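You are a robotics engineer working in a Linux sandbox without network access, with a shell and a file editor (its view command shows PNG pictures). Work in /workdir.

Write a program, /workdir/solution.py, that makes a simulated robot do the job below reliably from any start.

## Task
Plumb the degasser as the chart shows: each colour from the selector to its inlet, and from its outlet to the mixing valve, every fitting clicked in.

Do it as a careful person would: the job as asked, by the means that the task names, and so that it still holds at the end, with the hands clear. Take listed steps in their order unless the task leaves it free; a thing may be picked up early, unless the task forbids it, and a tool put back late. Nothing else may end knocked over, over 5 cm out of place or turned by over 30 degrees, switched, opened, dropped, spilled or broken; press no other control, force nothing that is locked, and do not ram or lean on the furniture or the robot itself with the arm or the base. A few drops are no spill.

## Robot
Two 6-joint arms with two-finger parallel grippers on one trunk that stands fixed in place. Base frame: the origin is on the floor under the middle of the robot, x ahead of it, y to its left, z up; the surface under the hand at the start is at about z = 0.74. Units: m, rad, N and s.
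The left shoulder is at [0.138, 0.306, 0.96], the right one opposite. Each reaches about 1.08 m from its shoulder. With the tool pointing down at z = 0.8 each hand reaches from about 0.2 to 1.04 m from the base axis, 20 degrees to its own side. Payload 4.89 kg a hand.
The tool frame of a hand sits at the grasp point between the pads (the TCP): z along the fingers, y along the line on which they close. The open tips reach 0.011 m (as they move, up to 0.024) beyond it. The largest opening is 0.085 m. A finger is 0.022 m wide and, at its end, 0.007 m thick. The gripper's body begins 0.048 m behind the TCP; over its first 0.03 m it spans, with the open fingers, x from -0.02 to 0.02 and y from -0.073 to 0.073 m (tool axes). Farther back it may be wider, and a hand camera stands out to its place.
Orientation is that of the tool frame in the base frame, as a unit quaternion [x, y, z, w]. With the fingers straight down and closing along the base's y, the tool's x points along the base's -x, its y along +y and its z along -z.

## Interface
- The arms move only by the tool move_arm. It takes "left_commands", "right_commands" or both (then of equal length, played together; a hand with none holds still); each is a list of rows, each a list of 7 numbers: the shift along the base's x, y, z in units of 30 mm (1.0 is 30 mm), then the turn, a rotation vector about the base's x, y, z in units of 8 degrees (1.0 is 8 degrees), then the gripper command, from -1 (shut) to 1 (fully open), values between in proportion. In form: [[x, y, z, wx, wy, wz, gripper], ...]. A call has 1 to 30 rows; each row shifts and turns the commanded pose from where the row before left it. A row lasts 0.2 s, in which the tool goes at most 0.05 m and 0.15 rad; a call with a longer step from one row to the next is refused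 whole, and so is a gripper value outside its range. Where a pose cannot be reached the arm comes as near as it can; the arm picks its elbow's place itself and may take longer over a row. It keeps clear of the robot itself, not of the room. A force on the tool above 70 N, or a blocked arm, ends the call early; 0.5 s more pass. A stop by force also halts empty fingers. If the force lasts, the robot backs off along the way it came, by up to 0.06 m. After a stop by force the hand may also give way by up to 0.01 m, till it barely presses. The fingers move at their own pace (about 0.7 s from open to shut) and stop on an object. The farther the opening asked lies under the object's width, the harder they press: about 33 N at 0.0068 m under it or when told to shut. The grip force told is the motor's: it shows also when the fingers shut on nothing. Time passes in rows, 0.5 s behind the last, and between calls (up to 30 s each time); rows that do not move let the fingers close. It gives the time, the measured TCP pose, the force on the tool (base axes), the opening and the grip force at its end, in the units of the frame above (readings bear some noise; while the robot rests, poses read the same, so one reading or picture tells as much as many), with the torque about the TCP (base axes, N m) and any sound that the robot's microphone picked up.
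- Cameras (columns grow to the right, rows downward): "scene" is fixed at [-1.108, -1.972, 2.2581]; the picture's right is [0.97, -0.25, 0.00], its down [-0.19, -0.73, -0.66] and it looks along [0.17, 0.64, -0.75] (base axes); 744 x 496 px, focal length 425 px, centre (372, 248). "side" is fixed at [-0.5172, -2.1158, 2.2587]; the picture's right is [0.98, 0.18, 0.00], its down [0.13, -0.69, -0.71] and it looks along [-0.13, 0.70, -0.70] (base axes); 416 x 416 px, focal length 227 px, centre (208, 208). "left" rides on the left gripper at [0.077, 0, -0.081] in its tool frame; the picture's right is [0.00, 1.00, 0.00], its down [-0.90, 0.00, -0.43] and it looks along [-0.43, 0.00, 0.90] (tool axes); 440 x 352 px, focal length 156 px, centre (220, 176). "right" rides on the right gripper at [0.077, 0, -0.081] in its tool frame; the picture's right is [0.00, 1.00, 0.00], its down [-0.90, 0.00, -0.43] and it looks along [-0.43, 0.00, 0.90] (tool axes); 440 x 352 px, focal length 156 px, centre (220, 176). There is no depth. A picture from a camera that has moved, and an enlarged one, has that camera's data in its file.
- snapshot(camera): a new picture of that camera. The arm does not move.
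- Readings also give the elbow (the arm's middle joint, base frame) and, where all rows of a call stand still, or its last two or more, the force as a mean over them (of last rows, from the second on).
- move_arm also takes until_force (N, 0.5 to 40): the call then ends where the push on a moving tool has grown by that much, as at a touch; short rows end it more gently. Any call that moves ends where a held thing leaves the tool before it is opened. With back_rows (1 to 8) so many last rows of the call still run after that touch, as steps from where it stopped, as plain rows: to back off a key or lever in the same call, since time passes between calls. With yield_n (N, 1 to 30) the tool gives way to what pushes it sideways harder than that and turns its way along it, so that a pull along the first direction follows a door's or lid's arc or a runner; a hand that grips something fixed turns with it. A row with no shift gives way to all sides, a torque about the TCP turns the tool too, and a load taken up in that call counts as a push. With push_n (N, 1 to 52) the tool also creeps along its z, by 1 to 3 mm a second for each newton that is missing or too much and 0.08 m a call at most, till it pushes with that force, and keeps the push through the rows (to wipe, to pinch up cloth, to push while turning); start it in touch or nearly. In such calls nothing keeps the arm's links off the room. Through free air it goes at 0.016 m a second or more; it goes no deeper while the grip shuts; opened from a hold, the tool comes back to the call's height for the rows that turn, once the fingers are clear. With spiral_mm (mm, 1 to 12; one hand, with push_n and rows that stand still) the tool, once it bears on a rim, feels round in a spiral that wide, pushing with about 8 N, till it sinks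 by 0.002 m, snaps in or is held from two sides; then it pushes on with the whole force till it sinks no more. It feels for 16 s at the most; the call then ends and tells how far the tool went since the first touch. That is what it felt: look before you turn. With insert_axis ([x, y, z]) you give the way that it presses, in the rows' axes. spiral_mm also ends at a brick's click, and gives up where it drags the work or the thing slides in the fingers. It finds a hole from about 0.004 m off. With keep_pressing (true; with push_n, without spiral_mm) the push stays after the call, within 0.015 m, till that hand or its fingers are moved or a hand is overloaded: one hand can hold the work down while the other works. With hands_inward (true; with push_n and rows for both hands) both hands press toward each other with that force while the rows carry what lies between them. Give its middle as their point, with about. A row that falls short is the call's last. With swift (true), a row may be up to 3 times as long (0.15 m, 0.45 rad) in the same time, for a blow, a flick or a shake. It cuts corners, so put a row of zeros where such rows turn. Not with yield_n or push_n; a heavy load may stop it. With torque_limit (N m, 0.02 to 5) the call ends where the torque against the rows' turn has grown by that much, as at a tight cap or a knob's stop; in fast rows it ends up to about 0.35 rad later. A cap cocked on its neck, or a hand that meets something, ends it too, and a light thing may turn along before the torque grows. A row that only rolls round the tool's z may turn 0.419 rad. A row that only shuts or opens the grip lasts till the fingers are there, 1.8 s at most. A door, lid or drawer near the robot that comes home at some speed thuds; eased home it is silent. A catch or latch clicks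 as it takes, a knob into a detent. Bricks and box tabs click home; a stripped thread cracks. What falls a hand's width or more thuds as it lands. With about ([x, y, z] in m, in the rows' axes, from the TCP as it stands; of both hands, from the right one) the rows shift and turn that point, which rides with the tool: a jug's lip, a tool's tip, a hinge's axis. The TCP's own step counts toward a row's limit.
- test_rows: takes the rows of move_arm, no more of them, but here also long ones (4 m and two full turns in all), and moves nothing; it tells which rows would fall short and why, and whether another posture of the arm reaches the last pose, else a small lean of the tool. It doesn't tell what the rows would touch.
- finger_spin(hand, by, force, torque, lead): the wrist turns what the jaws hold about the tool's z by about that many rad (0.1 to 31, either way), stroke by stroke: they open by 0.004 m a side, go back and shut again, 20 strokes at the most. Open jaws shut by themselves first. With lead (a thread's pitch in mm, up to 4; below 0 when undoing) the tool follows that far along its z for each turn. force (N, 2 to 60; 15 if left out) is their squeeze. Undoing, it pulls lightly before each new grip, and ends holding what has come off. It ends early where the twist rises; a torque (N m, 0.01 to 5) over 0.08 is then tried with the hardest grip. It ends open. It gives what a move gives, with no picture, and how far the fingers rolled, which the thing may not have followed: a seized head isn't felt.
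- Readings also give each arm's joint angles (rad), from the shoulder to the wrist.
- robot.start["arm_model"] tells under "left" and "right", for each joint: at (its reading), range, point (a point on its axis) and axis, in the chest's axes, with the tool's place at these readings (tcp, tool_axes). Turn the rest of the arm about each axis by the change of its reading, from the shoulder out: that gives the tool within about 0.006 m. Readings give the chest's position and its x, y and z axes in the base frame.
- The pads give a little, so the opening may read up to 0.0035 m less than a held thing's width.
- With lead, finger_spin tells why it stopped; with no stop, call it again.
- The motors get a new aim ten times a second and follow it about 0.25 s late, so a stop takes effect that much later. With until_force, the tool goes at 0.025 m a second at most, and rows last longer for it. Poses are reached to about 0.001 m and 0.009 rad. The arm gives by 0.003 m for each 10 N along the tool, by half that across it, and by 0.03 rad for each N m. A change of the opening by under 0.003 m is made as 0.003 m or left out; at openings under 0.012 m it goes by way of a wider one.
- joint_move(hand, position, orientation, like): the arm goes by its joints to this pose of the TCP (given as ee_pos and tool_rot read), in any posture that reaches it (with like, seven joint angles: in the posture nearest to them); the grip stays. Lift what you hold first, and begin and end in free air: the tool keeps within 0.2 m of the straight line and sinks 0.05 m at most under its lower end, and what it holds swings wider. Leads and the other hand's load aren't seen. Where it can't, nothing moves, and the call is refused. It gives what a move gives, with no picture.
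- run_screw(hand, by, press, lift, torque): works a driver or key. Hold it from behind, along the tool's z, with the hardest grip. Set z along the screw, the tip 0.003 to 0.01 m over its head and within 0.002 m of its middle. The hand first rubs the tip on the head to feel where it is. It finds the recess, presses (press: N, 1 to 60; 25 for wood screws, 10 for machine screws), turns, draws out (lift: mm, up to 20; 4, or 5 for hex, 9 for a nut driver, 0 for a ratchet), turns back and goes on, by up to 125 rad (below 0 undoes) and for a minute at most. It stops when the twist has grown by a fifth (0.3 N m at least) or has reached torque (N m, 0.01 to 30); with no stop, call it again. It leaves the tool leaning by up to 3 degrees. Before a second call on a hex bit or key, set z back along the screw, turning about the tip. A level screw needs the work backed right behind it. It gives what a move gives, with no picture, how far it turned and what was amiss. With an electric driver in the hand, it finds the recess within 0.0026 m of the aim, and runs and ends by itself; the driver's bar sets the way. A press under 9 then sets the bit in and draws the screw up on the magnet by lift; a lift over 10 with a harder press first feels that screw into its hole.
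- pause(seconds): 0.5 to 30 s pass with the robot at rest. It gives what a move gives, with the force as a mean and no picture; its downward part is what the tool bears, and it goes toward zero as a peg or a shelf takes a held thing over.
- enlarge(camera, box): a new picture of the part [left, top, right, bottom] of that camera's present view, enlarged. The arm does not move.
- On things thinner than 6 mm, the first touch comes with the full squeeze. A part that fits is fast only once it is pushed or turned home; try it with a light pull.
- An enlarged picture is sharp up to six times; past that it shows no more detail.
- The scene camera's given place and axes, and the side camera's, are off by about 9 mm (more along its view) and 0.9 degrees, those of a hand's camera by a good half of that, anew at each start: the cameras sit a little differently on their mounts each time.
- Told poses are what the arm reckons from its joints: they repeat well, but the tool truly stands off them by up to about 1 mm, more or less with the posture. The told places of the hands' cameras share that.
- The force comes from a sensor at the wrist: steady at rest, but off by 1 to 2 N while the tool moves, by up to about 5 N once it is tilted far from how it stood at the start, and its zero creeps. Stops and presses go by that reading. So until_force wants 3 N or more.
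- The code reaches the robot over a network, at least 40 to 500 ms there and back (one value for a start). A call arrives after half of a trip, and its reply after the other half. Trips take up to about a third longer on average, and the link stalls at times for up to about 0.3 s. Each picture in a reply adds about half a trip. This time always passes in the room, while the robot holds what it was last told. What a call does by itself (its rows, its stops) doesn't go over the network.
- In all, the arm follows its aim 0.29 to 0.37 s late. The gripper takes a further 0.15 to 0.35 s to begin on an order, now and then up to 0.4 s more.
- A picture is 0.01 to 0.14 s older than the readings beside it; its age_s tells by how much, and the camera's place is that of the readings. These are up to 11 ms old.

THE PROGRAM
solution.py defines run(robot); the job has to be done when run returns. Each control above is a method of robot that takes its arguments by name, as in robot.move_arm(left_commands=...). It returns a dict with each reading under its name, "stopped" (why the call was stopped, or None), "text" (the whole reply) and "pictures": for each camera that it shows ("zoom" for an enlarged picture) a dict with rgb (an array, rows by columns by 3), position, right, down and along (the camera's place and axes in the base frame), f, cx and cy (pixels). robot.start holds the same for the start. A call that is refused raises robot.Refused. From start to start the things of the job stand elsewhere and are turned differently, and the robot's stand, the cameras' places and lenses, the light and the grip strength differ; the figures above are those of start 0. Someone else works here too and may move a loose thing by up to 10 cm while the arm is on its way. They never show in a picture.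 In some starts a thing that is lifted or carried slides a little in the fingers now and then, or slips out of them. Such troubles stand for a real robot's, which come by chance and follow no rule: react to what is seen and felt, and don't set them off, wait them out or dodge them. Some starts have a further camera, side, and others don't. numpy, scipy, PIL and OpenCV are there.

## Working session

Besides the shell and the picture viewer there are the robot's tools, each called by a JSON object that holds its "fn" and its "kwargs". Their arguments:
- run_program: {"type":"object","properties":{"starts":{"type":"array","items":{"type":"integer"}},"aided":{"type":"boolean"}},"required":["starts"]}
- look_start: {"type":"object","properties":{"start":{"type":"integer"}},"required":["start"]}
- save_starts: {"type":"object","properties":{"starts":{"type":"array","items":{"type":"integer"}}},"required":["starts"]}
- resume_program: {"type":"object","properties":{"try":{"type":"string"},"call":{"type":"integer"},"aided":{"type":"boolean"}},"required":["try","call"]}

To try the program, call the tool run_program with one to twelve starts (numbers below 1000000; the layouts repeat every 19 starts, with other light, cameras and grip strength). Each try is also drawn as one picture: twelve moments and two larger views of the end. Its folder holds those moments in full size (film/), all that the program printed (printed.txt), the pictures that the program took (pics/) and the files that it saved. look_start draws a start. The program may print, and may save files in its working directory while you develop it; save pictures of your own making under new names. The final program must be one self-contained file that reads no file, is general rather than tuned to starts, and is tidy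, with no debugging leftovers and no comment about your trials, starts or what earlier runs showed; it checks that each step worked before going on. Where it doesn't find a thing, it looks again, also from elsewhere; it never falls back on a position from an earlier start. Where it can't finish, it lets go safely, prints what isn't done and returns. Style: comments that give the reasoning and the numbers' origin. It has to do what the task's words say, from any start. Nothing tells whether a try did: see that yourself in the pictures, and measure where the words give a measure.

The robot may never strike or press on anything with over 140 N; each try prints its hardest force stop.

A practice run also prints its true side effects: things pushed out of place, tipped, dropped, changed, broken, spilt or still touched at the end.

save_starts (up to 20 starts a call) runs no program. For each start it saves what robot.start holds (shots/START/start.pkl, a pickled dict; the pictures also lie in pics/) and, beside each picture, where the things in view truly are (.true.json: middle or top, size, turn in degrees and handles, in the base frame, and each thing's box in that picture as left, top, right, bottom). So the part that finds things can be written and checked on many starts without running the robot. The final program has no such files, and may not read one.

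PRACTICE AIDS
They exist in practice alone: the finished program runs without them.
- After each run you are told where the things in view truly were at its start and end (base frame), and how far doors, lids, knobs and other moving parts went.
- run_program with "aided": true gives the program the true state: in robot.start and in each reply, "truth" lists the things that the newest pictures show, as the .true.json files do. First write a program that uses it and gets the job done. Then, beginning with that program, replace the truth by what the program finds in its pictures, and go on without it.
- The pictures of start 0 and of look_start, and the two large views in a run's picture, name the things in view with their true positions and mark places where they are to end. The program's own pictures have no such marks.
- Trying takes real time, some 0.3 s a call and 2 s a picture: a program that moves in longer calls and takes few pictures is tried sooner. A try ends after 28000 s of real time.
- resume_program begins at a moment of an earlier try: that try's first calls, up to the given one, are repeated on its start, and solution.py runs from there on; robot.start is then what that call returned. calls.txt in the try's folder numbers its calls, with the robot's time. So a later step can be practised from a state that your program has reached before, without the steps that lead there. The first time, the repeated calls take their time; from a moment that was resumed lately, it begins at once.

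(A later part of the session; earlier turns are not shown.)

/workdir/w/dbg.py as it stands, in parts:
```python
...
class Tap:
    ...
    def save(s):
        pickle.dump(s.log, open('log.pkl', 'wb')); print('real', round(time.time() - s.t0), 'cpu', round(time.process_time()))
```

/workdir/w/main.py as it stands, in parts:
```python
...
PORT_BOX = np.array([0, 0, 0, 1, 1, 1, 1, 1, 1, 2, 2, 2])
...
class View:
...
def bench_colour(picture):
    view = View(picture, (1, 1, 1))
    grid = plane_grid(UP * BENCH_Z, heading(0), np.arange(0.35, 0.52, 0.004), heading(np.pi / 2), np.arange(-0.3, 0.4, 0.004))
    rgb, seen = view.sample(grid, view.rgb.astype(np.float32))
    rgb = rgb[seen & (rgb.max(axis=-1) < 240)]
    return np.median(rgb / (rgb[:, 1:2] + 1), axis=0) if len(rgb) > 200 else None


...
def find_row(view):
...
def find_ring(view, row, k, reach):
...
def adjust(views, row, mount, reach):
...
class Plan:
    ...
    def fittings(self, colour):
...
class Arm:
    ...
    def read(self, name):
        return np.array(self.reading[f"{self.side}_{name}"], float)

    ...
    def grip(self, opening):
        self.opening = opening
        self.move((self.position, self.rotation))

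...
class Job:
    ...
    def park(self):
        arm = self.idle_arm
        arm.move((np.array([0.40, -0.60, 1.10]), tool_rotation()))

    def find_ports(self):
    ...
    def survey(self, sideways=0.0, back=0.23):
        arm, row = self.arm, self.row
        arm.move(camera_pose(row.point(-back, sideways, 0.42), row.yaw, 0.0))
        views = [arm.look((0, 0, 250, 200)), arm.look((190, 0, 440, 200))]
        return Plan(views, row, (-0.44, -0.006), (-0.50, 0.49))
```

```bash
cd /workdir && cat w/main.py && cat w/dbg.py && tail -30 solution.py
```

```text
from dataclasses import dataclass

import cv2
import numpy as np
from scipy import ndimage
from scipy.optimize import least_squares
from scipy.spatial.transform import Rotation

COLOURS = ("red", "yellow", "blue")
UP = np.array([0.0, 0.0, 1.0])

BENCH_Z = 0.74
PORT_RISE = 0.048
BODY_R, BODY_HALF = 0.007, 0.011
FITTING_HALF = 0.021
TUBE_R = 0.0016
TUBE_LENGTH = 0.42
FITTING_PARTS = (
    ((-BODY_HALF, 0.006), (-0.010, BODY_R), (0.010, BODY_R), (BODY_HALF, 0.006)),
    ((-FITTING_HALF, 0.003), (-BODY_HALF, 0.0045)),
    ((-0.046, TUBE_R), (-FITTING_HALF, TUBE_R)))
RING_INNER, RING_OUTER = 0.0065, 0.0115
PORT_SIDEWAYS = np.array([0.262, 0.226, 0.190, 0.095, 0.057, 0.019, -0.019, -0.057, -0.095, -0.190, -0.226, -0.262])
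PORT_BOX = np.array([0, 0, 0, 1, 1, 1, 1, 1, 1, 2, 2, 2])
PORT_COLOUR = np.array([0, 1, 2, 0, 0, 1, 1, 2, 2, 0, 1, 2])
CAMERA = np.array([0.077, 0.0, -0.081])
FULL_OPENING = 0.085


def heading(yaw, pitch=0.0):
    return np.array([np.cos(yaw) * np.cos(pitch), np.sin(yaw) * np.cos(pitch), np.sin(pitch)])


def tool_rotation(yaw=0.0, tilt=0.0):
    return Rotation.from_euler("ZY", [yaw, np.pi - tilt])


def wrapped(angle):
    return (angle + np.pi) % (2 * np.pi) - np.pi


# ---------------------------------------------------------------- pictures

def colour_maps(rgb, balance):
    r, g, b = cv2.split(cv2.GaussianBlur(rgb.astype(np.float32), (0, 0), 0.6) / np.float32(balance))
    total = r + g + b + 12
    u, w = (r - g) / total, (g - b) / total
    red = (u - 0.48 * np.maximum(w, 0)) / 0.36
    return np.clip(np.dstack([red, w / 0.22, -w / 0.22]), 0, 1.2)


class View:
    def __init__(self, picture, balance):
        self.told_position = np.array(picture["position"], float)
        self.told_axes = np.array([picture["right"], picture["down"], picture["along"]], float).T
        self.position, self.axes = self.told_position, self.told_axes
        self.f, self.centre = picture["f"], np.array([picture["cx"], picture["cy"]]) - 0.5
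        self.rgb = np.asarray(picture["rgb"])
        self.maps = colour_maps(self.rgb, balance)

    def correct(self, mount):
        self.position = self.told_position + self.told_axes @ mount[:3]
        self.axes = self.told_axes @ Rotation.from_rotvec(mount[3:]).as_matrix()
        return self

    def project(self, points):
        local = (points - self.position) @ self.axes
        return self.centre + self.f * local[..., :2] / np.maximum(local[..., 2:], 1e-3)

    def pixels_per_metre(self, point):
        return self.f / ((point - self.position) @ self.axes[:, 2])

    def sample(self, points, image=None):
        image = self.maps if image is None else image
        uv = self.project(points).astype(np.float32)
        values = cv2.remap(image, uv[..., 0], uv[..., 1], cv2.INTER_LINEAR, borderMode=cv2.BORDER_REPLICATE)
        seen = np.all((uv > -0.5) & (uv < np.array(image.shape[1::-1]) - 0.5), axis=-1)
        return values * seen[..., None], seen


def plane_grid(origin, first_axis, first_range, second_axis, second_range):
    return origin + first_range[:, None, None] * first_axis + second_range[None, :, None] * second_axis


def bench_colour(picture):
    view = View(picture, (1, 1, 1))
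    grid = plane_grid(UP * BENCH_Z, heading(0), np.arange(0.35, 0.52, 0.004), heading(np.pi / 2), np.arange(-0.3, 0.4, 0.004))
    rgb, seen = view.sample(grid, view.rgb.astype(np.float32))
    rgb = rgb[seen & (rgb.max(axis=-1) < 240)]
    return np.median(rgb / (rgb[:, 1:2] + 1), axis=0) if len(rgb) > 200 else None


# ---------------------------------------------------------------- ports

@dataclass
class Row:
    origin: np.ndarray
    yaw: float
    shifts: np.ndarray

    @property
    def inward(self):
        return heading(self.yaw)

    @property
    def leftward(self):
        return heading(self.yaw + np.pi / 2)

    @property
    def bench_z(self):
        return self.origin[2] - PORT_RISE

    def port(self, k):
        inward, leftward = self.shifts[PORT_BOX[k]]
        return self.origin + inward * self.inward + (PORT_SIDEWAYS[k] + leftward) * self.leftward

    def point(self, inward, leftward, height):
        return self.origin + inward * self.inward + leftward * self.leftward + (height - PORT_RISE) * UP

    def local(self, point):
        offset = point - self.origin
        return np.array([offset @ self.inward, offset @ self.leftward, offset[2] + PORT_RISE])


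def find_row(view):
    cell = 0.003
    xs, ys = np.arange(0.35, 1.0, cell), np.arange(-0.6, 0.8, cell)
    z = BENCH_Z + PORT_RISE
    maps, _ = view.sample(plane_grid(UP * z, heading(0), xs, heading(np.pi / 2), ys))
    maps = cv2.GaussianBlur(maps, (0, 0), 0.005 / cell)
    strongest = maps.max(axis=2)
    best_score, best_row = 0.1, None
    for yaw in np.radians(np.arange(-15, 15.1, 1.5)):
        across = heading(yaw + np.pi / 2)[:2] / cell

        def at(image, sideways):
            return np.roll(image, -np.round(sideways * across).astype(int), axis=(0, 1))
        for scale in (0.97, 1.0, 1.03):
            score = sum(np.minimum(at(maps[..., c], s * scale), 0.5) for c, s in zip(PORT_COLOUR, PORT_SIDEWAYS)) / 12
            score -= sum(at(strongest, s) for s in (-0.31, -0.142, 0.142, 0.31)) / 8
            i, j = np.unravel_index(score.argmax(), score.shape)
            if score[i, j] > best_score:
                best_score, best_row = score[i, j], Row(np.array([xs[i], ys[j], z]), yaw, np.zeros((3, 2)))
    return best_row


def find_ring(view, row, k, reach):
    cell = 0.0005
    span = np.arange(-32, 33) * cell
    radius = np.hypot(*np.meshgrid(span, span))
    template = cv2.GaussianBlur(((radius > RING_INNER) & (radius < RING_OUTER)).astype(np.float32), (0, 0), 2)
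    steps = int(reach / cell)
    span = np.arange(-32 - steps, 33 + steps) * cell
    maps, seen = view.sample(plane_grid(row.port(k), UP, span, row.leftward, span))
    match = cv2.matchTemplate(np.ascontiguousarray(maps[..., PORT_COLOUR[k]]), template, cv2.TM_CCOEFF_NORMED)
    i, j = np.unravel_index(match.argmax(), match.shape)
    if match[i, j] < 0.6 or not (0 < min(i, j) and max(i, j) < 2 * steps) or not seen[i:i + 65, j:j + 65].all():
        return None

    def peak(before, top, after):
        return 0.5 * (after - before) / (2 * top - before - after + 1e-9)
    up, left = i + peak(*match[i - 1:i + 2, j]) - steps, j + peak(*match[i, j - 1:j + 2]) - steps
    return view.project(row.port(k) + cell * (up * UP + left * row.leftward))


def adjust(views, row, mount, reach):
    sightings = []
    for view in views:
        rings = {k: find_ring(view.correct(mount), row, k, reach) for k in range(12)}
        rings = {k: pixel for k, pixel in rings.items() if pixel is not None}
        if rings:
            sightings.append((view, list(rings), np.array(list(rings.values()))))

    def unpack(q):
        return Row(q[6:9], q[9], np.array([q[10:12], (0, 0), q[12:14]])), q[:6]

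    def residuals(q):
        trial_row, trial_mount = unpack(q)
        ports = np.array([trial_row.port(k) for k in range(12)])
        errors = [(view.correct(trial_mount).project(ports[ks]) - pixels).ravel() / 0.3 for view, ks, pixels in sightings]
        return np.concatenate(errors + [q[:3] / 0.006, q[3:6] / 0.012, q[10:] / 0.005, [(q[8] - BENCH_Z - PORT_RISE) / 0.01]])
    found = least_squares(residuals, np.r_[mount, row.origin, row.yaw, row.shifts[0], row.shifts[2]], loss="soft_l1", x_scale=0.001)
    counts = np.bincount([PORT_BOX[k] for _, ks, _ in sightings for k in ks], minlength=3)
    return *unpack(found.x), counts, 0.3 * float(np.median(np.abs(found.fun)))


# ---------------------------------------------------------------- fittings

@dataclass
class Fitting:
    colour: int
    centre: np.ndarray
    yaw: float
    pitch: float = 0.0
    quality: float = 1.0

    @property
    def axis(self):
        return heading(self.yaw, self.pitch)

    @property
    def tail(self):
        return self.centre - FITTING_HALF * self.axis


def outline_distance(view, centre, axis, pixels):
    side = np.cross(UP, axis)
    side /= np.linalg.norm(side)
    angles = np.linspace(0, 2 * np.pi, 16, endpoint=False)[:, None]
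    rim = np.cos(angles) * side + np.sin(angles) * np.cross(axis, side)
    nearest = np.inf
    for part in FITTING_PARTS:
        points = view.project(np.vstack([centre + s * axis + r * rim for s, r in part]))
        hull = points[cv2.convexHull(points.astype(np.float32), clockwise=False, returnPoints=False).ravel()]
        edges = np.roll(hull, -1, axis=0) - hull
        normals = edges[:, ::-1] * [1, -1] / (np.linalg.norm(edges, axis=1, keepdims=True) + 1e-9)
        nearest = np.minimum(nearest, (pixels @ normals.T - np.sum(hull * normals, axis=1)).max(axis=1))
    return nearest / view.pixels_per_metre(centre)


def fit_outline(views, guess, spread):
    masks = []
    for view in views:
        width = int(0.002 * view.pixels_per_metre(guess.centre)) * 2 + 1
        own = cv2.morphologyEx(view.maps[..., guess.colour], cv2.MORPH_CLOSE, np.ones((1, width), np.uint8))
        hidden = np.delete(view.maps, guess.colour, axis=2).max(axis=2) > 0.45
        masks.append((np.clip((own - 0.25) / 0.4, 0, 1), hidden))
    prior = pose = np.r_[guess.centre, guess.yaw, guess.pitch]
    unit = np.array([0.001, 0.001, 0.001, 0.05, 0.05])
    for band, soft in ((0.009, 0.0008), (0.004, 0.0004), (0.002, 0.0002)):
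        centre, axis = pose[:3], heading(*pose[3:])
        patches = []
        for view, (own, hidden) in zip(views, masks):
            step = max(1, int(soft * view.pixels_per_metre(centre)))
            rows, cols = np.mgrid[0:own.shape[0]:step, 0:own.shape[1]:step]
            pixels = np.c_[cols.ravel(), rows.ravel()][~hidden[rows, cols].ravel()]
            middle, end = view.project(np.array([centre, centre - 0.032 * axis]))
            pixels = pixels[(pixels - end) @ (middle - end) > 0]
            pixels = pixels[np.abs(outline_distance(view, centre, axis, pixels)) < band]
            if len(pixels) < 50:
                return Fitting(guess.colour, guess.centre, guess.yaw, guess.pitch, 0.0)
            patches.append((view, pixels, own[pixels[:, 1], pixels[:, 0]]))
        weight = 0.03 * np.sqrt(sum(len(patch[1]) for patch in patches))

        def residuals(steps):
            q = pose + (steps - 1) * unit
            errors = [0.5 - 0.5 * np.tanh(outline_distance(view, q[:3], heading(*q[3:]), pixels) / (1.5 * soft)) - seen
                      for view, pixels, seen in patches]
            return np.concatenate(errors + [weight * (q - prior) / spread])
        found = least_squares(residuals, np.ones(5), diff_step=0.02, max_nfev=15, xtol=1e-3, ftol=1e-4)
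        pose = pose + (found.x - 1) * unit
    return Fitting(guess.colour, pose[:3], pose[3], pose[4], 1 - 2 * float(np.mean(np.abs(found.fun[:-5]))))


class Plan:
    """Colour maps of pictures laid flat on the plane of lying fittings, one cell per millimetre."""
    CELL = 0.001

    def __init__(self, views, row, inward_range, leftward_range):
        self.row = row
        self.corner = np.array([inward_range[0], leftward_range[0]])
        grid = plane_grid(row.point(0, 0, BODY_R), row.inward, np.arange(*inward_range, self.CELL),
                          row.leftward, np.arange(*leftward_range, self.CELL))
        samples = [view.sample(grid) for view in views]
        cover = sum(seen.astype(np.float32) for _, seen in samples)
        self.maps = sum(values for values, _ in samples) / np.maximum(cover, 1)[..., None]

    def cell(self, point):
        return (self.row.local(point)[:2] - self.corner) / self.CELL

    def point(self, cell):
        return self.row.point(*(self.corner + np.asarray(cell) * self.CELL), BODY_R)

    def fittings(self, colour):
        own = np.minimum(self.maps[..., colour], 0.8) / 0.8
        other = np.minimum(np.delete(self.maps, colour, axis=2).max(axis=2), 0.8) / 0.8
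        filled = np.minimum(own + 0.6 * other, 1)
        thick = cv2.GaussianBlur(own, (0, 0), 4)
        peaks = np.argwhere((thick > 0.5) & (thick == ndimage.maximum_filter(thick, 9)))
        along, across = (a.ravel() for a in np.mgrid[-31:18:2, -12:13:2])
        body = (np.abs(along) <= 10) & (np.abs(across) <= 6)
        tail = (along < -11) & (np.abs(across) <= np.where(along > -20, 2, 0))
        clear = np.where(np.abs(along) <= 13, np.abs(across) >= 10, (along > 0) | (np.abs(across) >= 7))
        turns = np.radians(np.arange(-180, 180, 5))[:, None, None]
        shifts = np.mgrid[-8:9:2, -8:9:2].reshape(2, 1, -1, 1)
        offsets = shifts + np.array([along * np.cos(turns) - across * np.sin(turns), along * np.sin(turns) + across * np.cos(turns)])
        found = []
        for peak in peaks[np.argsort(-thick[tuple(peaks.T)])][:30]:
            cells = np.round(offsets + peak.reshape(2, 1, 1, 1)).astype(int)
            cells = tuple(np.clip(c, 0, n - 1) for c, n in zip(cells, own.shape))
            inside, outside = filled[cells], own[cells]
            score = (0.7 * inside[..., body].mean(-1) + 0.3 * inside[..., tail].mean(-1)
                     - 0.6 * outside[..., clear & (along > 13)].mean(-1) - 0.8 * outside[..., clear & (along <= 13)].mean(-1))
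            turn, shift = np.unravel_index(score.argmax(), score.shape)
            found.append(Fitting(colour, self.point(peak + shifts[:, 0, shift, 0]), self.row.yaw + turns[turn, 0, 0], 0.0, score.max()))
        kept = []
        for fitting in sorted(found, key=lambda f: -f.quality):
            if fitting.quality > 0.5 and all(np.linalg.norm(fitting.centre - f.centre) > 0.012 for f in kept):
                kept.append(fitting)
        return kept

    def trace(self, colour, start, ends):
        """start, ends: (cell, yaw in plan of the fitting's nose).  Returns costs, lengths, paths."""
        own = self.maps[..., colour]
        ridge = cv2.GaussianBlur(own - cv2.morphologyEx(own, cv2.MORPH_OPEN, np.ones((25, 25), np.uint8)), (0, 0), 1)
        other = np.delete(self.maps, colour, axis=2).max(axis=2)
        miss = 1 - np.maximum(np.minimum(ridge / 0.55, 1), 0.5 * np.minimum(other / 0.55, 1))
        stride = 5
        bends = np.radians([-24, -16, -10, -6, -3, 0, 3, 6, 10, 16, 24])
        first = np.mgrid[-3:4:1.5, -0.3:0.31:0.1].reshape(2, -1)
        angle = start[1] + np.pi + first[1]
        cell = start[0] + first[0][:, None] * heading(start[1] + np.pi / 2)[:2]
        bend, cost = np.zeros(len(angle)), np.zeros(len(angle))
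        path = cell[:, None]
        best = [(np.inf, 0, None)] * len(ends)
        for step in range(1, int(1.25 * TUBE_LENGTH / self.CELL / stride)):
            parent = np.repeat(np.arange(len(angle)), len(bends))
            new_bend = np.tile(bends, len(angle))
            angle = angle[parent] + new_bend
            cell = cell[parent] + stride * np.c_[np.cos(angle), np.sin(angle)]
            cost = (cost[parent] + ndimage.map_coordinates(miss, cell.T, order=1, cval=0.7)
                    + 2 * new_bend ** 2 + 8 * (new_bend - bend[parent]) ** 2)
            order = np.argsort(cost)[:12000]
            state = np.round(np.c_[cell[order] / 1.5, angle[order] / 0.08]).astype(np.int64) @ [1 << 32, 1 << 16, 1]
            keep = order[np.sort(np.unique(state, return_index=True)[1])[:3000]]
            cell, angle, bend, cost = cell[keep], angle[keep], new_bend[keep], cost[keep]
            path = np.concatenate([path[parent[keep]], cell[:, None]], axis=1)
            length = step * stride * self.CELL
            for n, (end_cell, end_yaw) in enumerate(ends):
                gap = np.linalg.norm(cell - end_cell, axis=1)
                total = (cost / step * TUBE_LENGTH / self.CELL / stride + (gap / 4) ** 2 + (wrapped(angle - end_yaw) / 0.4) ** 2
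                         + ((length - TUBE_LENGTH) / 0.015) ** 2)
                if total.min() < best[n][0]:
                    best[n] = total.min(), length, path[total.argmin()]
        return best


# ---------------------------------------------------------------- the arm

class Arm:
    def __init__(self, robot, side):
        self.robot, self.side = robot, side
        self.reading = robot.start
        self.position, self.rotation = self.measured()
        self.opening = FULL_OPENING
        self.balance, self.mount = None, np.zeros(6)

    def read(self, name):
        return np.array(self.reading[f"{self.side}_{name}"], float)

    def measured(self):
        return self.read("ee_pos"), Rotation.from_quat(self.read("tool_rot"))

    def rows(self, poses, stride):
        rows, position, rotation = [], self.position, self.rotation
        for next_position, next_rotation in poses:
            shift, turn = next_position - position, (next_rotation * rotation.inv()).as_rotvec()
            count = int(np.ceil(max(np.linalg.norm(shift) / stride, np.linalg.norm(turn) / 0.14, 1)))
            rows += [[*(shift / count / 0.03), *(np.degrees(turn) / count / 8), 2 * self.opening / FULL_OPENING - 1]] * count
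            position, rotation = next_position, next_rotation
        return [[float(v) for v in row] for row in rows]

    def move(self, *poses, stride=0.04, **options):
        rows = self.rows(poses, stride)
        self.position, self.rotation = poses[-1]
        for first in range(0, len(rows), 30):
            self.reading = self.robot.move_arm(**{f"{self.side}_commands": rows[first:first + 30]}, **options)
            if self.reading["stopped"]:
                self.position, self.rotation = self.measured()
                return False
        return True

    def grip(self, opening):
        self.opening = opening
        self.move((self.position, self.rotation))

    def picture(self, box=None):
        if box is None:
            return self.robot.snapshot(camera=self.side)["pictures"][self.side]
        return self.robot.enlarge(camera=self.side, box=[int(round(v)) for v in box])["pictures"]["zoom"]

    def look(self, box=None):
        return View(self.picture(box), self.balance).correct(self.mount)


def camera_pose(position, yaw, tilt):
    rotation = tool_rotation(yaw, tilt)
    return position - rotation.apply(CAMERA), rotation


class Unfinished(Exception):
    pass


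class Job:
    def __init__(self, robot):
        self.arm, self.idle_arm = Arm(robot, "left"), Arm(robot, "right")
        self.row = None

    def park(self):
        arm = self.idle_arm
        arm.move((np.array([0.40, -0.60, 1.10]), tool_rotation()))

    def find_ports(self):
        arm = self.arm
        for x, y in ((0.33, 0.13), (0.42, 0.05), (0.30, 0.25), (0.45, -0.10)):
            arm.move(camera_pose(np.array([x, y, 1.08]), 0.0, np.radians(20)))
            picture = arm.picture()
            arm.balance = bench_colour(picture)
            if arm.balance is None:
                continue
            views = [View(picture, arm.balance)]
            row = find_row(views[0])
            if row is None:
                continue
            row, mount, counts, error = adjust(views, row, np.zeros(6), 0.012)
            if counts.sum() < 6:
                continue
            for sideways, yaw, tilt, slope, distance in ((0.17, 25, 25, 45, 0.24), (0, 35, 25, 45, 0.22), (0, 0, 5, 55, 0.22), (0, 0, 50, 35, 0.20),
                                                         (0, -35, 25, 45, 0.22), (-0.17, -10, 25, 45, 0.24)):
                yaw = row.yaw + np.radians(yaw)
                target = row.point(0, sideways, PORT_RISE)
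                arm.move(camera_pose(target - distance * heading(yaw, -np.radians(slope)), yaw, np.radians(tilt)))
                views.append(arm.look((110, 50, 330, 226)))
                row, mount, counts, error = adjust(views, row, mount, 0.012)
            row, mount, counts, error = adjust(views, row, mount, 0.003)
            if counts.min() >= 3 and error < 0.3:
                self.row, arm.mount = row, mount
                return
        raise Unfinished("the ports were not found")

    def survey(self, sideways=0.0, back=0.23):
        arm, row = self.arm, self.row
        arm.move(camera_pose(row.point(-back, sideways, 0.42), row.yaw, 0.0))
        views = [arm.look((0, 0, 250, 200)), arm.look((190, 0, 440, 200))]
        return Plan(views, row, (-0.44, -0.006), (-0.50, 0.49))


# ======== development only
import pickle, time
class Tap:
    def __init__(s, robot):
        s.r = robot; s.start = robot.start; s.Refused = robot.Refused; s.log = [('start', {}, {k: v for k, v in robot.start.items() if k != 'pictures'})]; s.t0 = time.time()
    def __getattr__(s, name):
        def call(**kw):
            r = getattr(s.r, name)(**kw)
            s.log.append((name, kw, r))
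            return r
        return call
    def save(s):
        pickle.dump(s.log, open('log.pkl', 'wb')); print('real', round(time.time() - s.t0), 'cpu', round(time.process_time()))
        arm, row = self.arm, self.row
        arm.move(camera_pose(row.point(-back, sideways, 0.42), row.yaw, 0.0))
        views = [arm.look((0, 0, 250, 200)), arm.look((190, 0, 440, 200))]
        return Plan(views, row, (-0.44, -0.006), (-0.50, 0.49))


# ======== development only
import pickle, time
class Tap:
    def __init__(s, robot):
        s.r = robot; s.start = robot.start; s.Refused = robot.Refused; s.log = [('start', {}, {k: v for k, v in robot.start.items() if k != 'pictures'})]; s.t0 = time.time()
    def __getattr__(s, name):
        def call(**kw):
            r = getattr(s.r, name)(**kw)
            s.log.append((name, kw, r))
            return r
        return call
    def save(s):
        pickle.dump(s.log, open('log.pkl', 'wb')); print('real', round(time.time() - s.t0), 'cpu', round(time.process_time()))
def run(robot):
    robot = Tap(robot)
    try:
        j = Job(robot); j.park(); j.find_ports()
        print(j.row.origin.round(4), np.degrees(j.row.yaw).round(2), (j.row.shifts * 1000).round(1).tolist(), (j.arm.mount[:3] * 1000).round(1), np.degrees(j.arm.mount[3:]).round(2), j.arm.balance)
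        pickle.dump((j.row.__dict__, j.arm.mount, j.arm.balance), open('cal.pkl', 'wb'))
        plan = j.survey()
        print([len(plan.fittings(c)) for c in range(3)])
        j.arm.grip(0); print('grip', j.arm.read('grip_force'), j.arm.reading['clock'])
    finally:
        robot.save()
```

```bash
cd /workdir && ls runs; ls runs/008_start0 runs/008_start0/pics; cat runs/008_start0/printed.txt; cat w/geo.py; cat w/mont.py; nproc; free -g
```

```text
002_start1
003_start0
004_start0
005_start0
006_start0
008_start0
008_start1
008_start11
008_start12
008_start14
008_start15
008_start16
008_start17
008_start2
008_start4
008_start8
008_start9
runs/008_start0:
calls.txt
film
film.png
log.pkl
pics
printed.txt
solution.py

runs/008_start0/pics:
000_left.json
000_left.png
000_right.json
000_right.png
000_scene.json
000_scene.png
000_side.json
000_side.png
004_left.json
004_left.png
006_left.json
006_left.png
008_left.json
008_left.png
011_left.json
011_left.png
real 13 cpu 1
Traceback (most recent call last):
  File "solution.py", line 455, in run
    j = Job(robot); j.park(); j.find_ports()
                              ~~~~~~~~~~~~^^
  File "solution.py", line 430, in find_ports
    raise Unfinished("the ports were not found")
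<run_path>.Unfinished: the ports were not found
import numpy as np, cv2, pickle
def ray(p,u,v):
    d=np.array(p['along'])+np.array(p['right'])*(u-p['cx'])/p['f']+np.array(p['down'])*(v-p['cy'])/p['f']
    return d/np.linalg.norm(d)
def proj(p,X):
    d=np.array(X)-p['position']; z=d@p['along']
    return np.stack([p['cx']+p['f']*(d@p['right'])/z,p['cy']+p['f']*(d@p['down'])/z],-1)
def tri(obs):
    A=np.zeros((3,3));b=np.zeros(3)
    for p,u,v in obs:
        d=ray(p,u,v);M=np.eye(3)-np.outer(d,d);A+=M;b+=M@p['position']
    return np.linalg.solve(A,b)
def onplane(p,u,v,ax,val):
    d=ray(p,u,v);return p['position']+d*(val-p['position'][ax])/d[ax]
def pics(run):
    L=pickle.load(open(f'/workdir/runs/{run}/log.pkl','rb'))
    return [(t,list(r['pictures'].values())[0]) for t,r in L if r.get('pictures')]
from scipy.spatial.transform import Rotation as Rot
def camR(p): return np.array([p['right'],p['down'],p['along']]).T
def fix(p,c):
    R=camR(p); q=dict(p); q['position']=p['position']+R@c[:3]; R2=R@Rot.from_rotvec(c[3:6]).as_matrix()
    q['right'],q['down'],q['along']=R2.T
    return q
def ortho(p,o,e1,e2,n1,n2,res):
    a,b=np.meshgrid(np.arange(n1)*res,np.arange(n2)*res)
    W=np.array(o)+a[...,None]*np.array(e1)+b[...,None]*np.array(e2)
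    uv=proj(p,W).astype(np.float32)-0.5
    return cv2.remap(p['rgb'],uv[...,0],uv[...,1],cv2.INTER_CUBIC)
import sys,cv2,numpy as np
def mont(files,out,cols=3,s=1.0):
    ims=[cv2.imread(f) for f in files]
    ims=[cv2.resize(i,None,fx=s,fy=s,interpolation=cv2.INTER_CUBIC if s>1 else cv2.INTER_AREA) for i in ims]
    h=max(i.shape[0] for i in ims);w=max(i.shape[1] for i in ims)
    rows=(len(ims)+cols-1)//cols
    M=np.zeros((rows*h,cols*w,3),np.uint8)
    for k,i in enumerate(ims):
        M[k//cols*h:k//cols*h+i.shape[0],k%cols*w:k%cols*w+i.shape[1]]=i
    cv2.imwrite(out,M)
if __name__=='__main__':
    mont(sys.argv[4:],sys.argv[1],int(sys.argv[2]),float(sys.argv[3]))
2
               total        used        free      shared  buff/cache   available
Mem:               3           0           3           0           0           3
Swap:              0           0           0
```

```bash
cd /workdir && cat > w/d1.py <<'E'
import sys,pickle,numpy as np
sys.path.insert(0,'w')
from main import *
for s in (0,2,8,9,1):
    L=pickle.load(open(f'runs/008_start{s}/log.pkl','rb'))
    ps=[list(r['pictures'].values())[0] for n,k,r in L if n=='snapshot']
    for p in ps[:2]:
        b=bench_colour(p)
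        if b is None: print(s,'nobench');continue
        v=View(p,b); row=find_row(v)
        if row is None: print(s,'norow',b);continue
        r=[find_ring(v,row,k,0.012) is not None for k in range(12)]
        print(s,b.round(2),row.origin,np.degrees(row.yaw),r)
E
python3 w/d1.py; python3 w/mont.py /tmp/a.png 2 2 runs/008_start0/pics/004_left.png runs/008_start0/pics/006_left.png runs/008_start2/pics/004_left.png runs/008_start1/pics/004_left.png
```

```text
0 [0.93 0.99 0.86] [0.584 0.168 0.788] 0.0 [False, False, False, False, False, False, False, False, False, False, False, False]
0 [0.94 0.99 0.85] [0.584 0.168 0.788] 0.0 [False, False, False, False, False, False, False, False, False, False, False, False]
2 [0.94 0.99 0.92] [0.674 0.063 0.788] 0.0 [False, False, False, False, False, False, False, False, False, False, False, False]
2 [0.94 0.99 0.92] [0.674 0.063 0.788] 0.0 [False, False, False, False, False, False, False, False, False, False, False, False]
8 [0.9  0.99 0.9 ] [0.731 0.069 0.788] 0.0 [False, False, False, False, False, False, False, False, False, False, False, False]
8 [0.9  0.99 0.91] [0.728 0.072 0.788] 0.0 [False, False, False, False, False, False, False, False, False, False, False, False]
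9 [0.97 0.99 0.89] [0.674 0.126 0.788] 0.0 [False, False, False, False, False, False, False, False, False, False, False, False]
9 [0.97 0.99 0.89] [0.671 0.126 0.788] 0.0 [False, False, False, False, False, False, False, False, False, False, False, False]
1 [0.96 0.99 0.86] [0.524 0.066 0.788] 0.0 [True, False, True, True, True, False, False, True, True, True, False, True]
```

View /tmp/a.png

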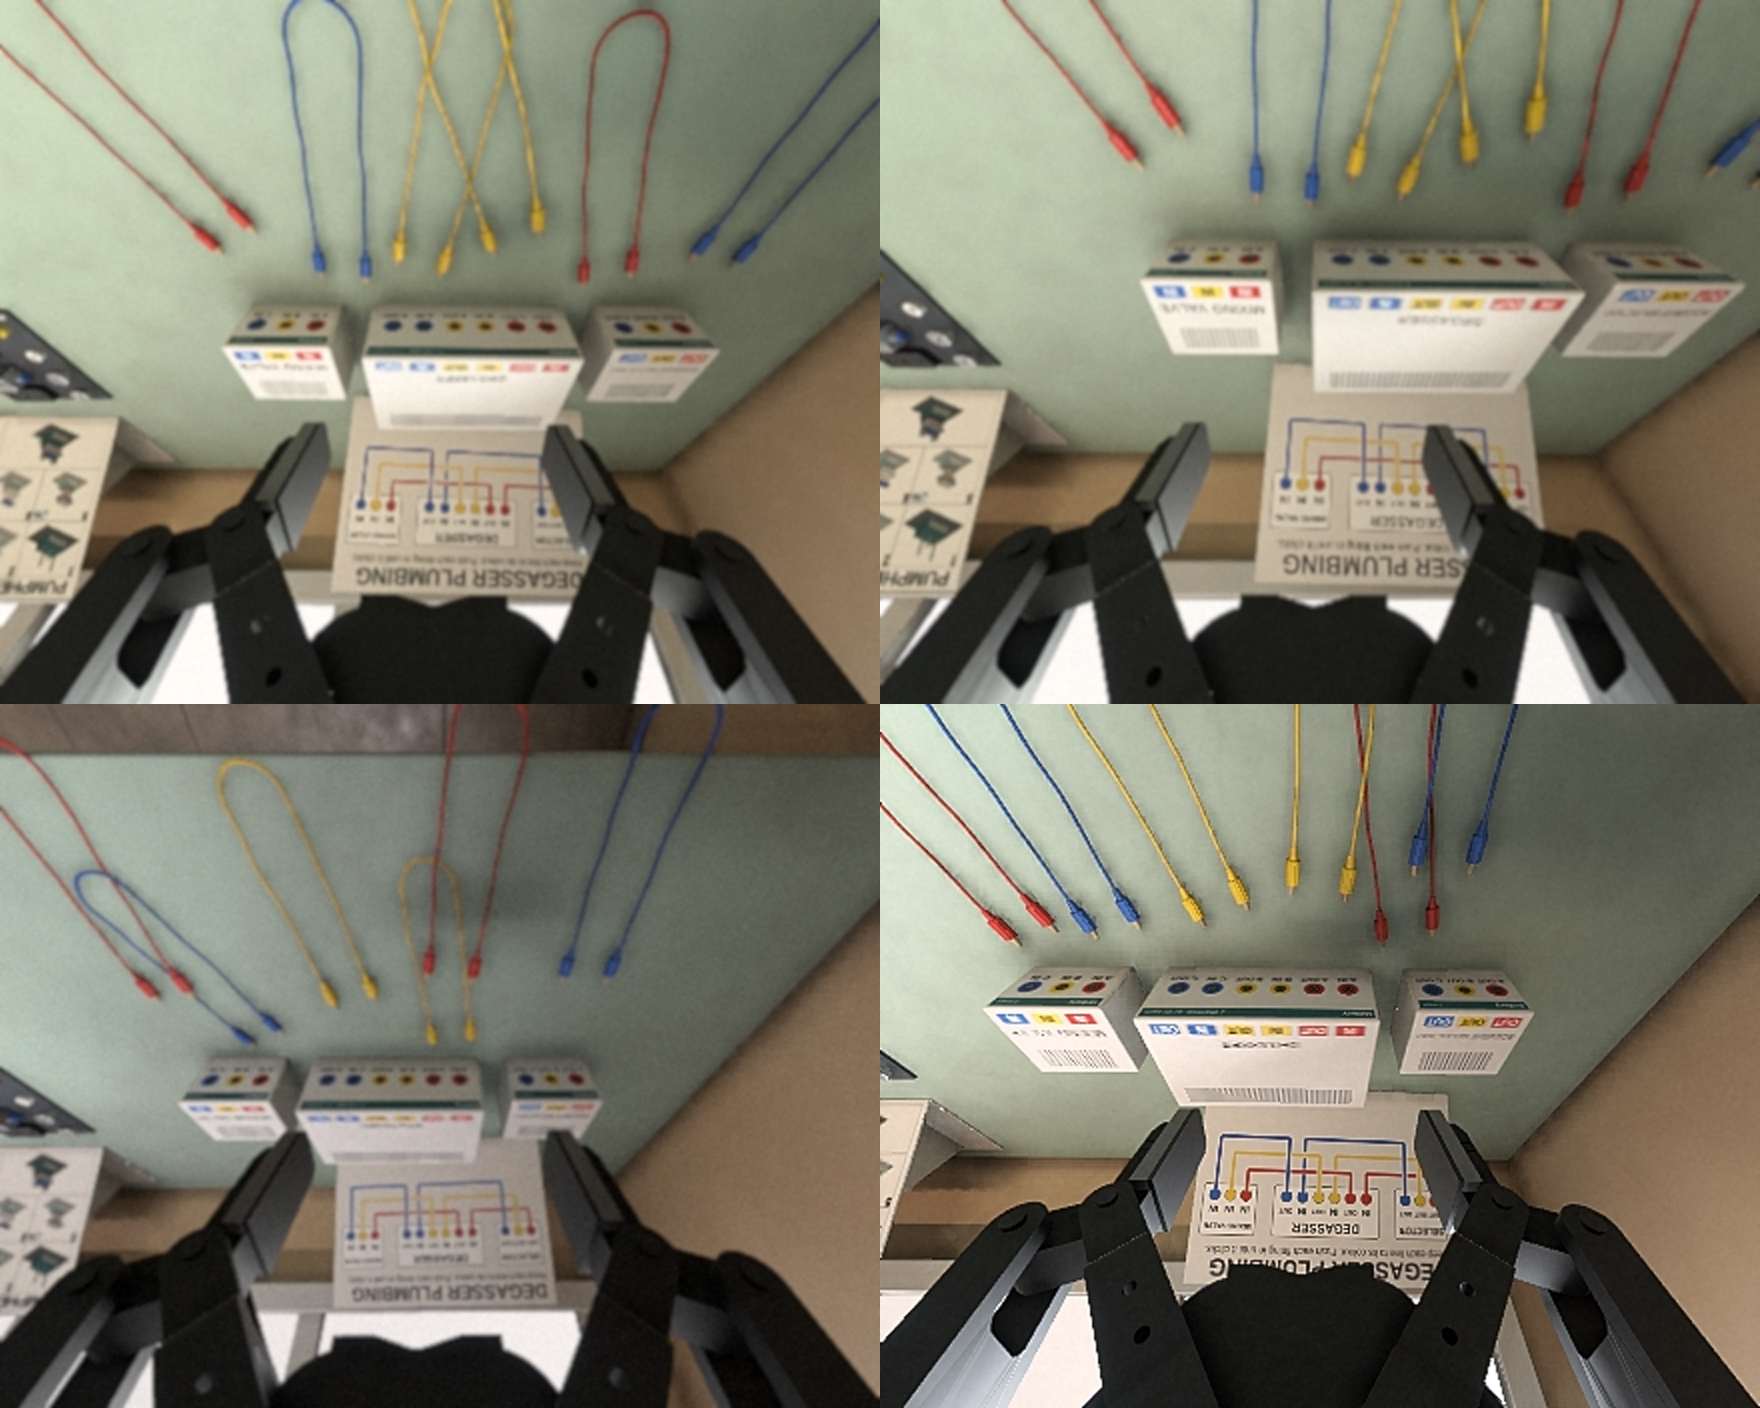

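```bash
cd /workdir && python3 - <<'E'
import re
s=open('w/main.py').read()
old=s[s.index("            views = [View(picture, arm.balance)]"):s.index("            for sideways, yaw, tilt, slope, distance in")]
new='''            row, mount, views = find_row(View(picture, arm.balance)), np.zeros(6), []
            if row is None:
                continue
'''
s=s.replace(old,new)
s=s.replace('''                row, mount, counts, error = adjust(views, row, mount, 0.012)
            row, mount, counts, error = adjust(views, row, mount, 0.003)''','''                row, mount, counts, error = adjust(views, row, mount, 0.014)
            row, mount, counts, error = adjust(views, row, mount, 0.003)
            print('cal', counts, error)''')
s=s.replace("counts = np.bincount([PORT_BOX[k] for _, ks, _ in sightings for k in ks], minlength=3)","counts = np.bincount(np.array([PORT_BOX[k] for _, ks, _ in sightings for k in ks], int), minlength=3)")
open('w/main.py','w').write(s)
E
cat > w/run_cal.py <<'E'
def run(robot):
    robot = Tap(robot)
    try:
        j = Job(robot); j.park(); j.find_ports()
        print(j.row.origin.round(4), np.degrees(j.row.yaw).round(2), (j.row.shifts * 1000).round(1).tolist())
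        pickle.dump((j.row.__dict__, j.arm.mount, j.arm.balance), open('cal.pkl', 'wb'))
        plan = j.survey()
        print([len(plan.fittings(c)) for c in range(3)])
        j.arm.grip(0); print('grip', j.arm.read('grip_force'), j.arm.reading['clock'])
    finally:
        robot.save()
E
cat w/main.py w/dbg.py w/run_cal.py > solution.py; python3 -c "
import json
t=json.load(open('shots/0/pics/000_scene.true.json')) if 0 else None
"; ls shots/0 shots/0/pics; cat shots/0/pics/000_right.true.json | head -c 1500
```

```text
shots/0:
pics
start.pkl

shots/0/pics:
000_left.json
000_left.png
000_left.true.json
000_right.json
000_right.png
000_right.true.json
000_scene.json
000_scene.png
000_scene.true.json
000_side.json
000_side.png
000_side.true.json
{"time_s": 0.0, "things": [{"name": "red tube", "centre": [0.396, 0.298, 0.743], "corners": [[0.312, 0.297, 0.742], [0.321, 0.255, 0.742], [0.502, 0.301, 0.747], [0.487, 0.353, 0.747]], "top_z": 0.747, "box": [323, 0, 359, 113]}, {"name": "red fitting", "centre": [0.506, 0.358, 0.747], "size": [0.014, 0.014, 0.042], "yaw": 106.0, "tilt": 90, "foot_top_z": [0.74, 0.754], "box": [348, 105, 357, 125]}, {"name": "red fitting", "centre": [0.521, 0.307, 0.747], "size": [0.014, 0.014, 0.042], "yaw": 106.0, "tilt": 90, "foot_top_z": [0.74, 0.754], "box": [323, 113, 331, 132]}, {"name": "yellow tube", "centre": [0.356, 0.162, 0.744], "corners": [[0.273, 0.145, 0.743], [0.285, 0.111, 0.742], [0.462, 0.178, 0.747], [0.438, 0.229, 0.747]], "top_z": 0.747, "box": [247, 0, 301, 93]}, {"name": "yellow fitting", "centre": [0.457, 0.236, 0.747], "size": [0.014, 0.014, 0.042], "yaw": 109.0, "tilt": 90, "foot_top_z": [0.739, 0.755], "box": [297, 78, 306, 101]}, {"name": "yellow fitting", "centre": [0.48, 0.187, 0.747], "size": [0.014, 0.014,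 0.042], "yaw": 115.0, "tilt": 90, "foot_top_z": [0.74, 0.754], "box": [272, 92, 281, 112]}, {"name": "blue tube", "centre": [0.367, 0.476, 0.743], "corners": [[0.282, 0.471, 0.742], [0.463, 0.432, 0.747], [0.473, 0.486, 0.747], [0.291, 0.513, 0.742]], "top_z": 0.747, "box": [394, 7, 440, 98]}, {"name": "blue fitting", "centre": [0.492, 0.482, 0.747], "size": [0.014, 0.014, 0.042], "yaw": 80.0, "tilt": 90, "foot_top_z": [0.74, 0.754], "box": [404, 98, 420, 1
```

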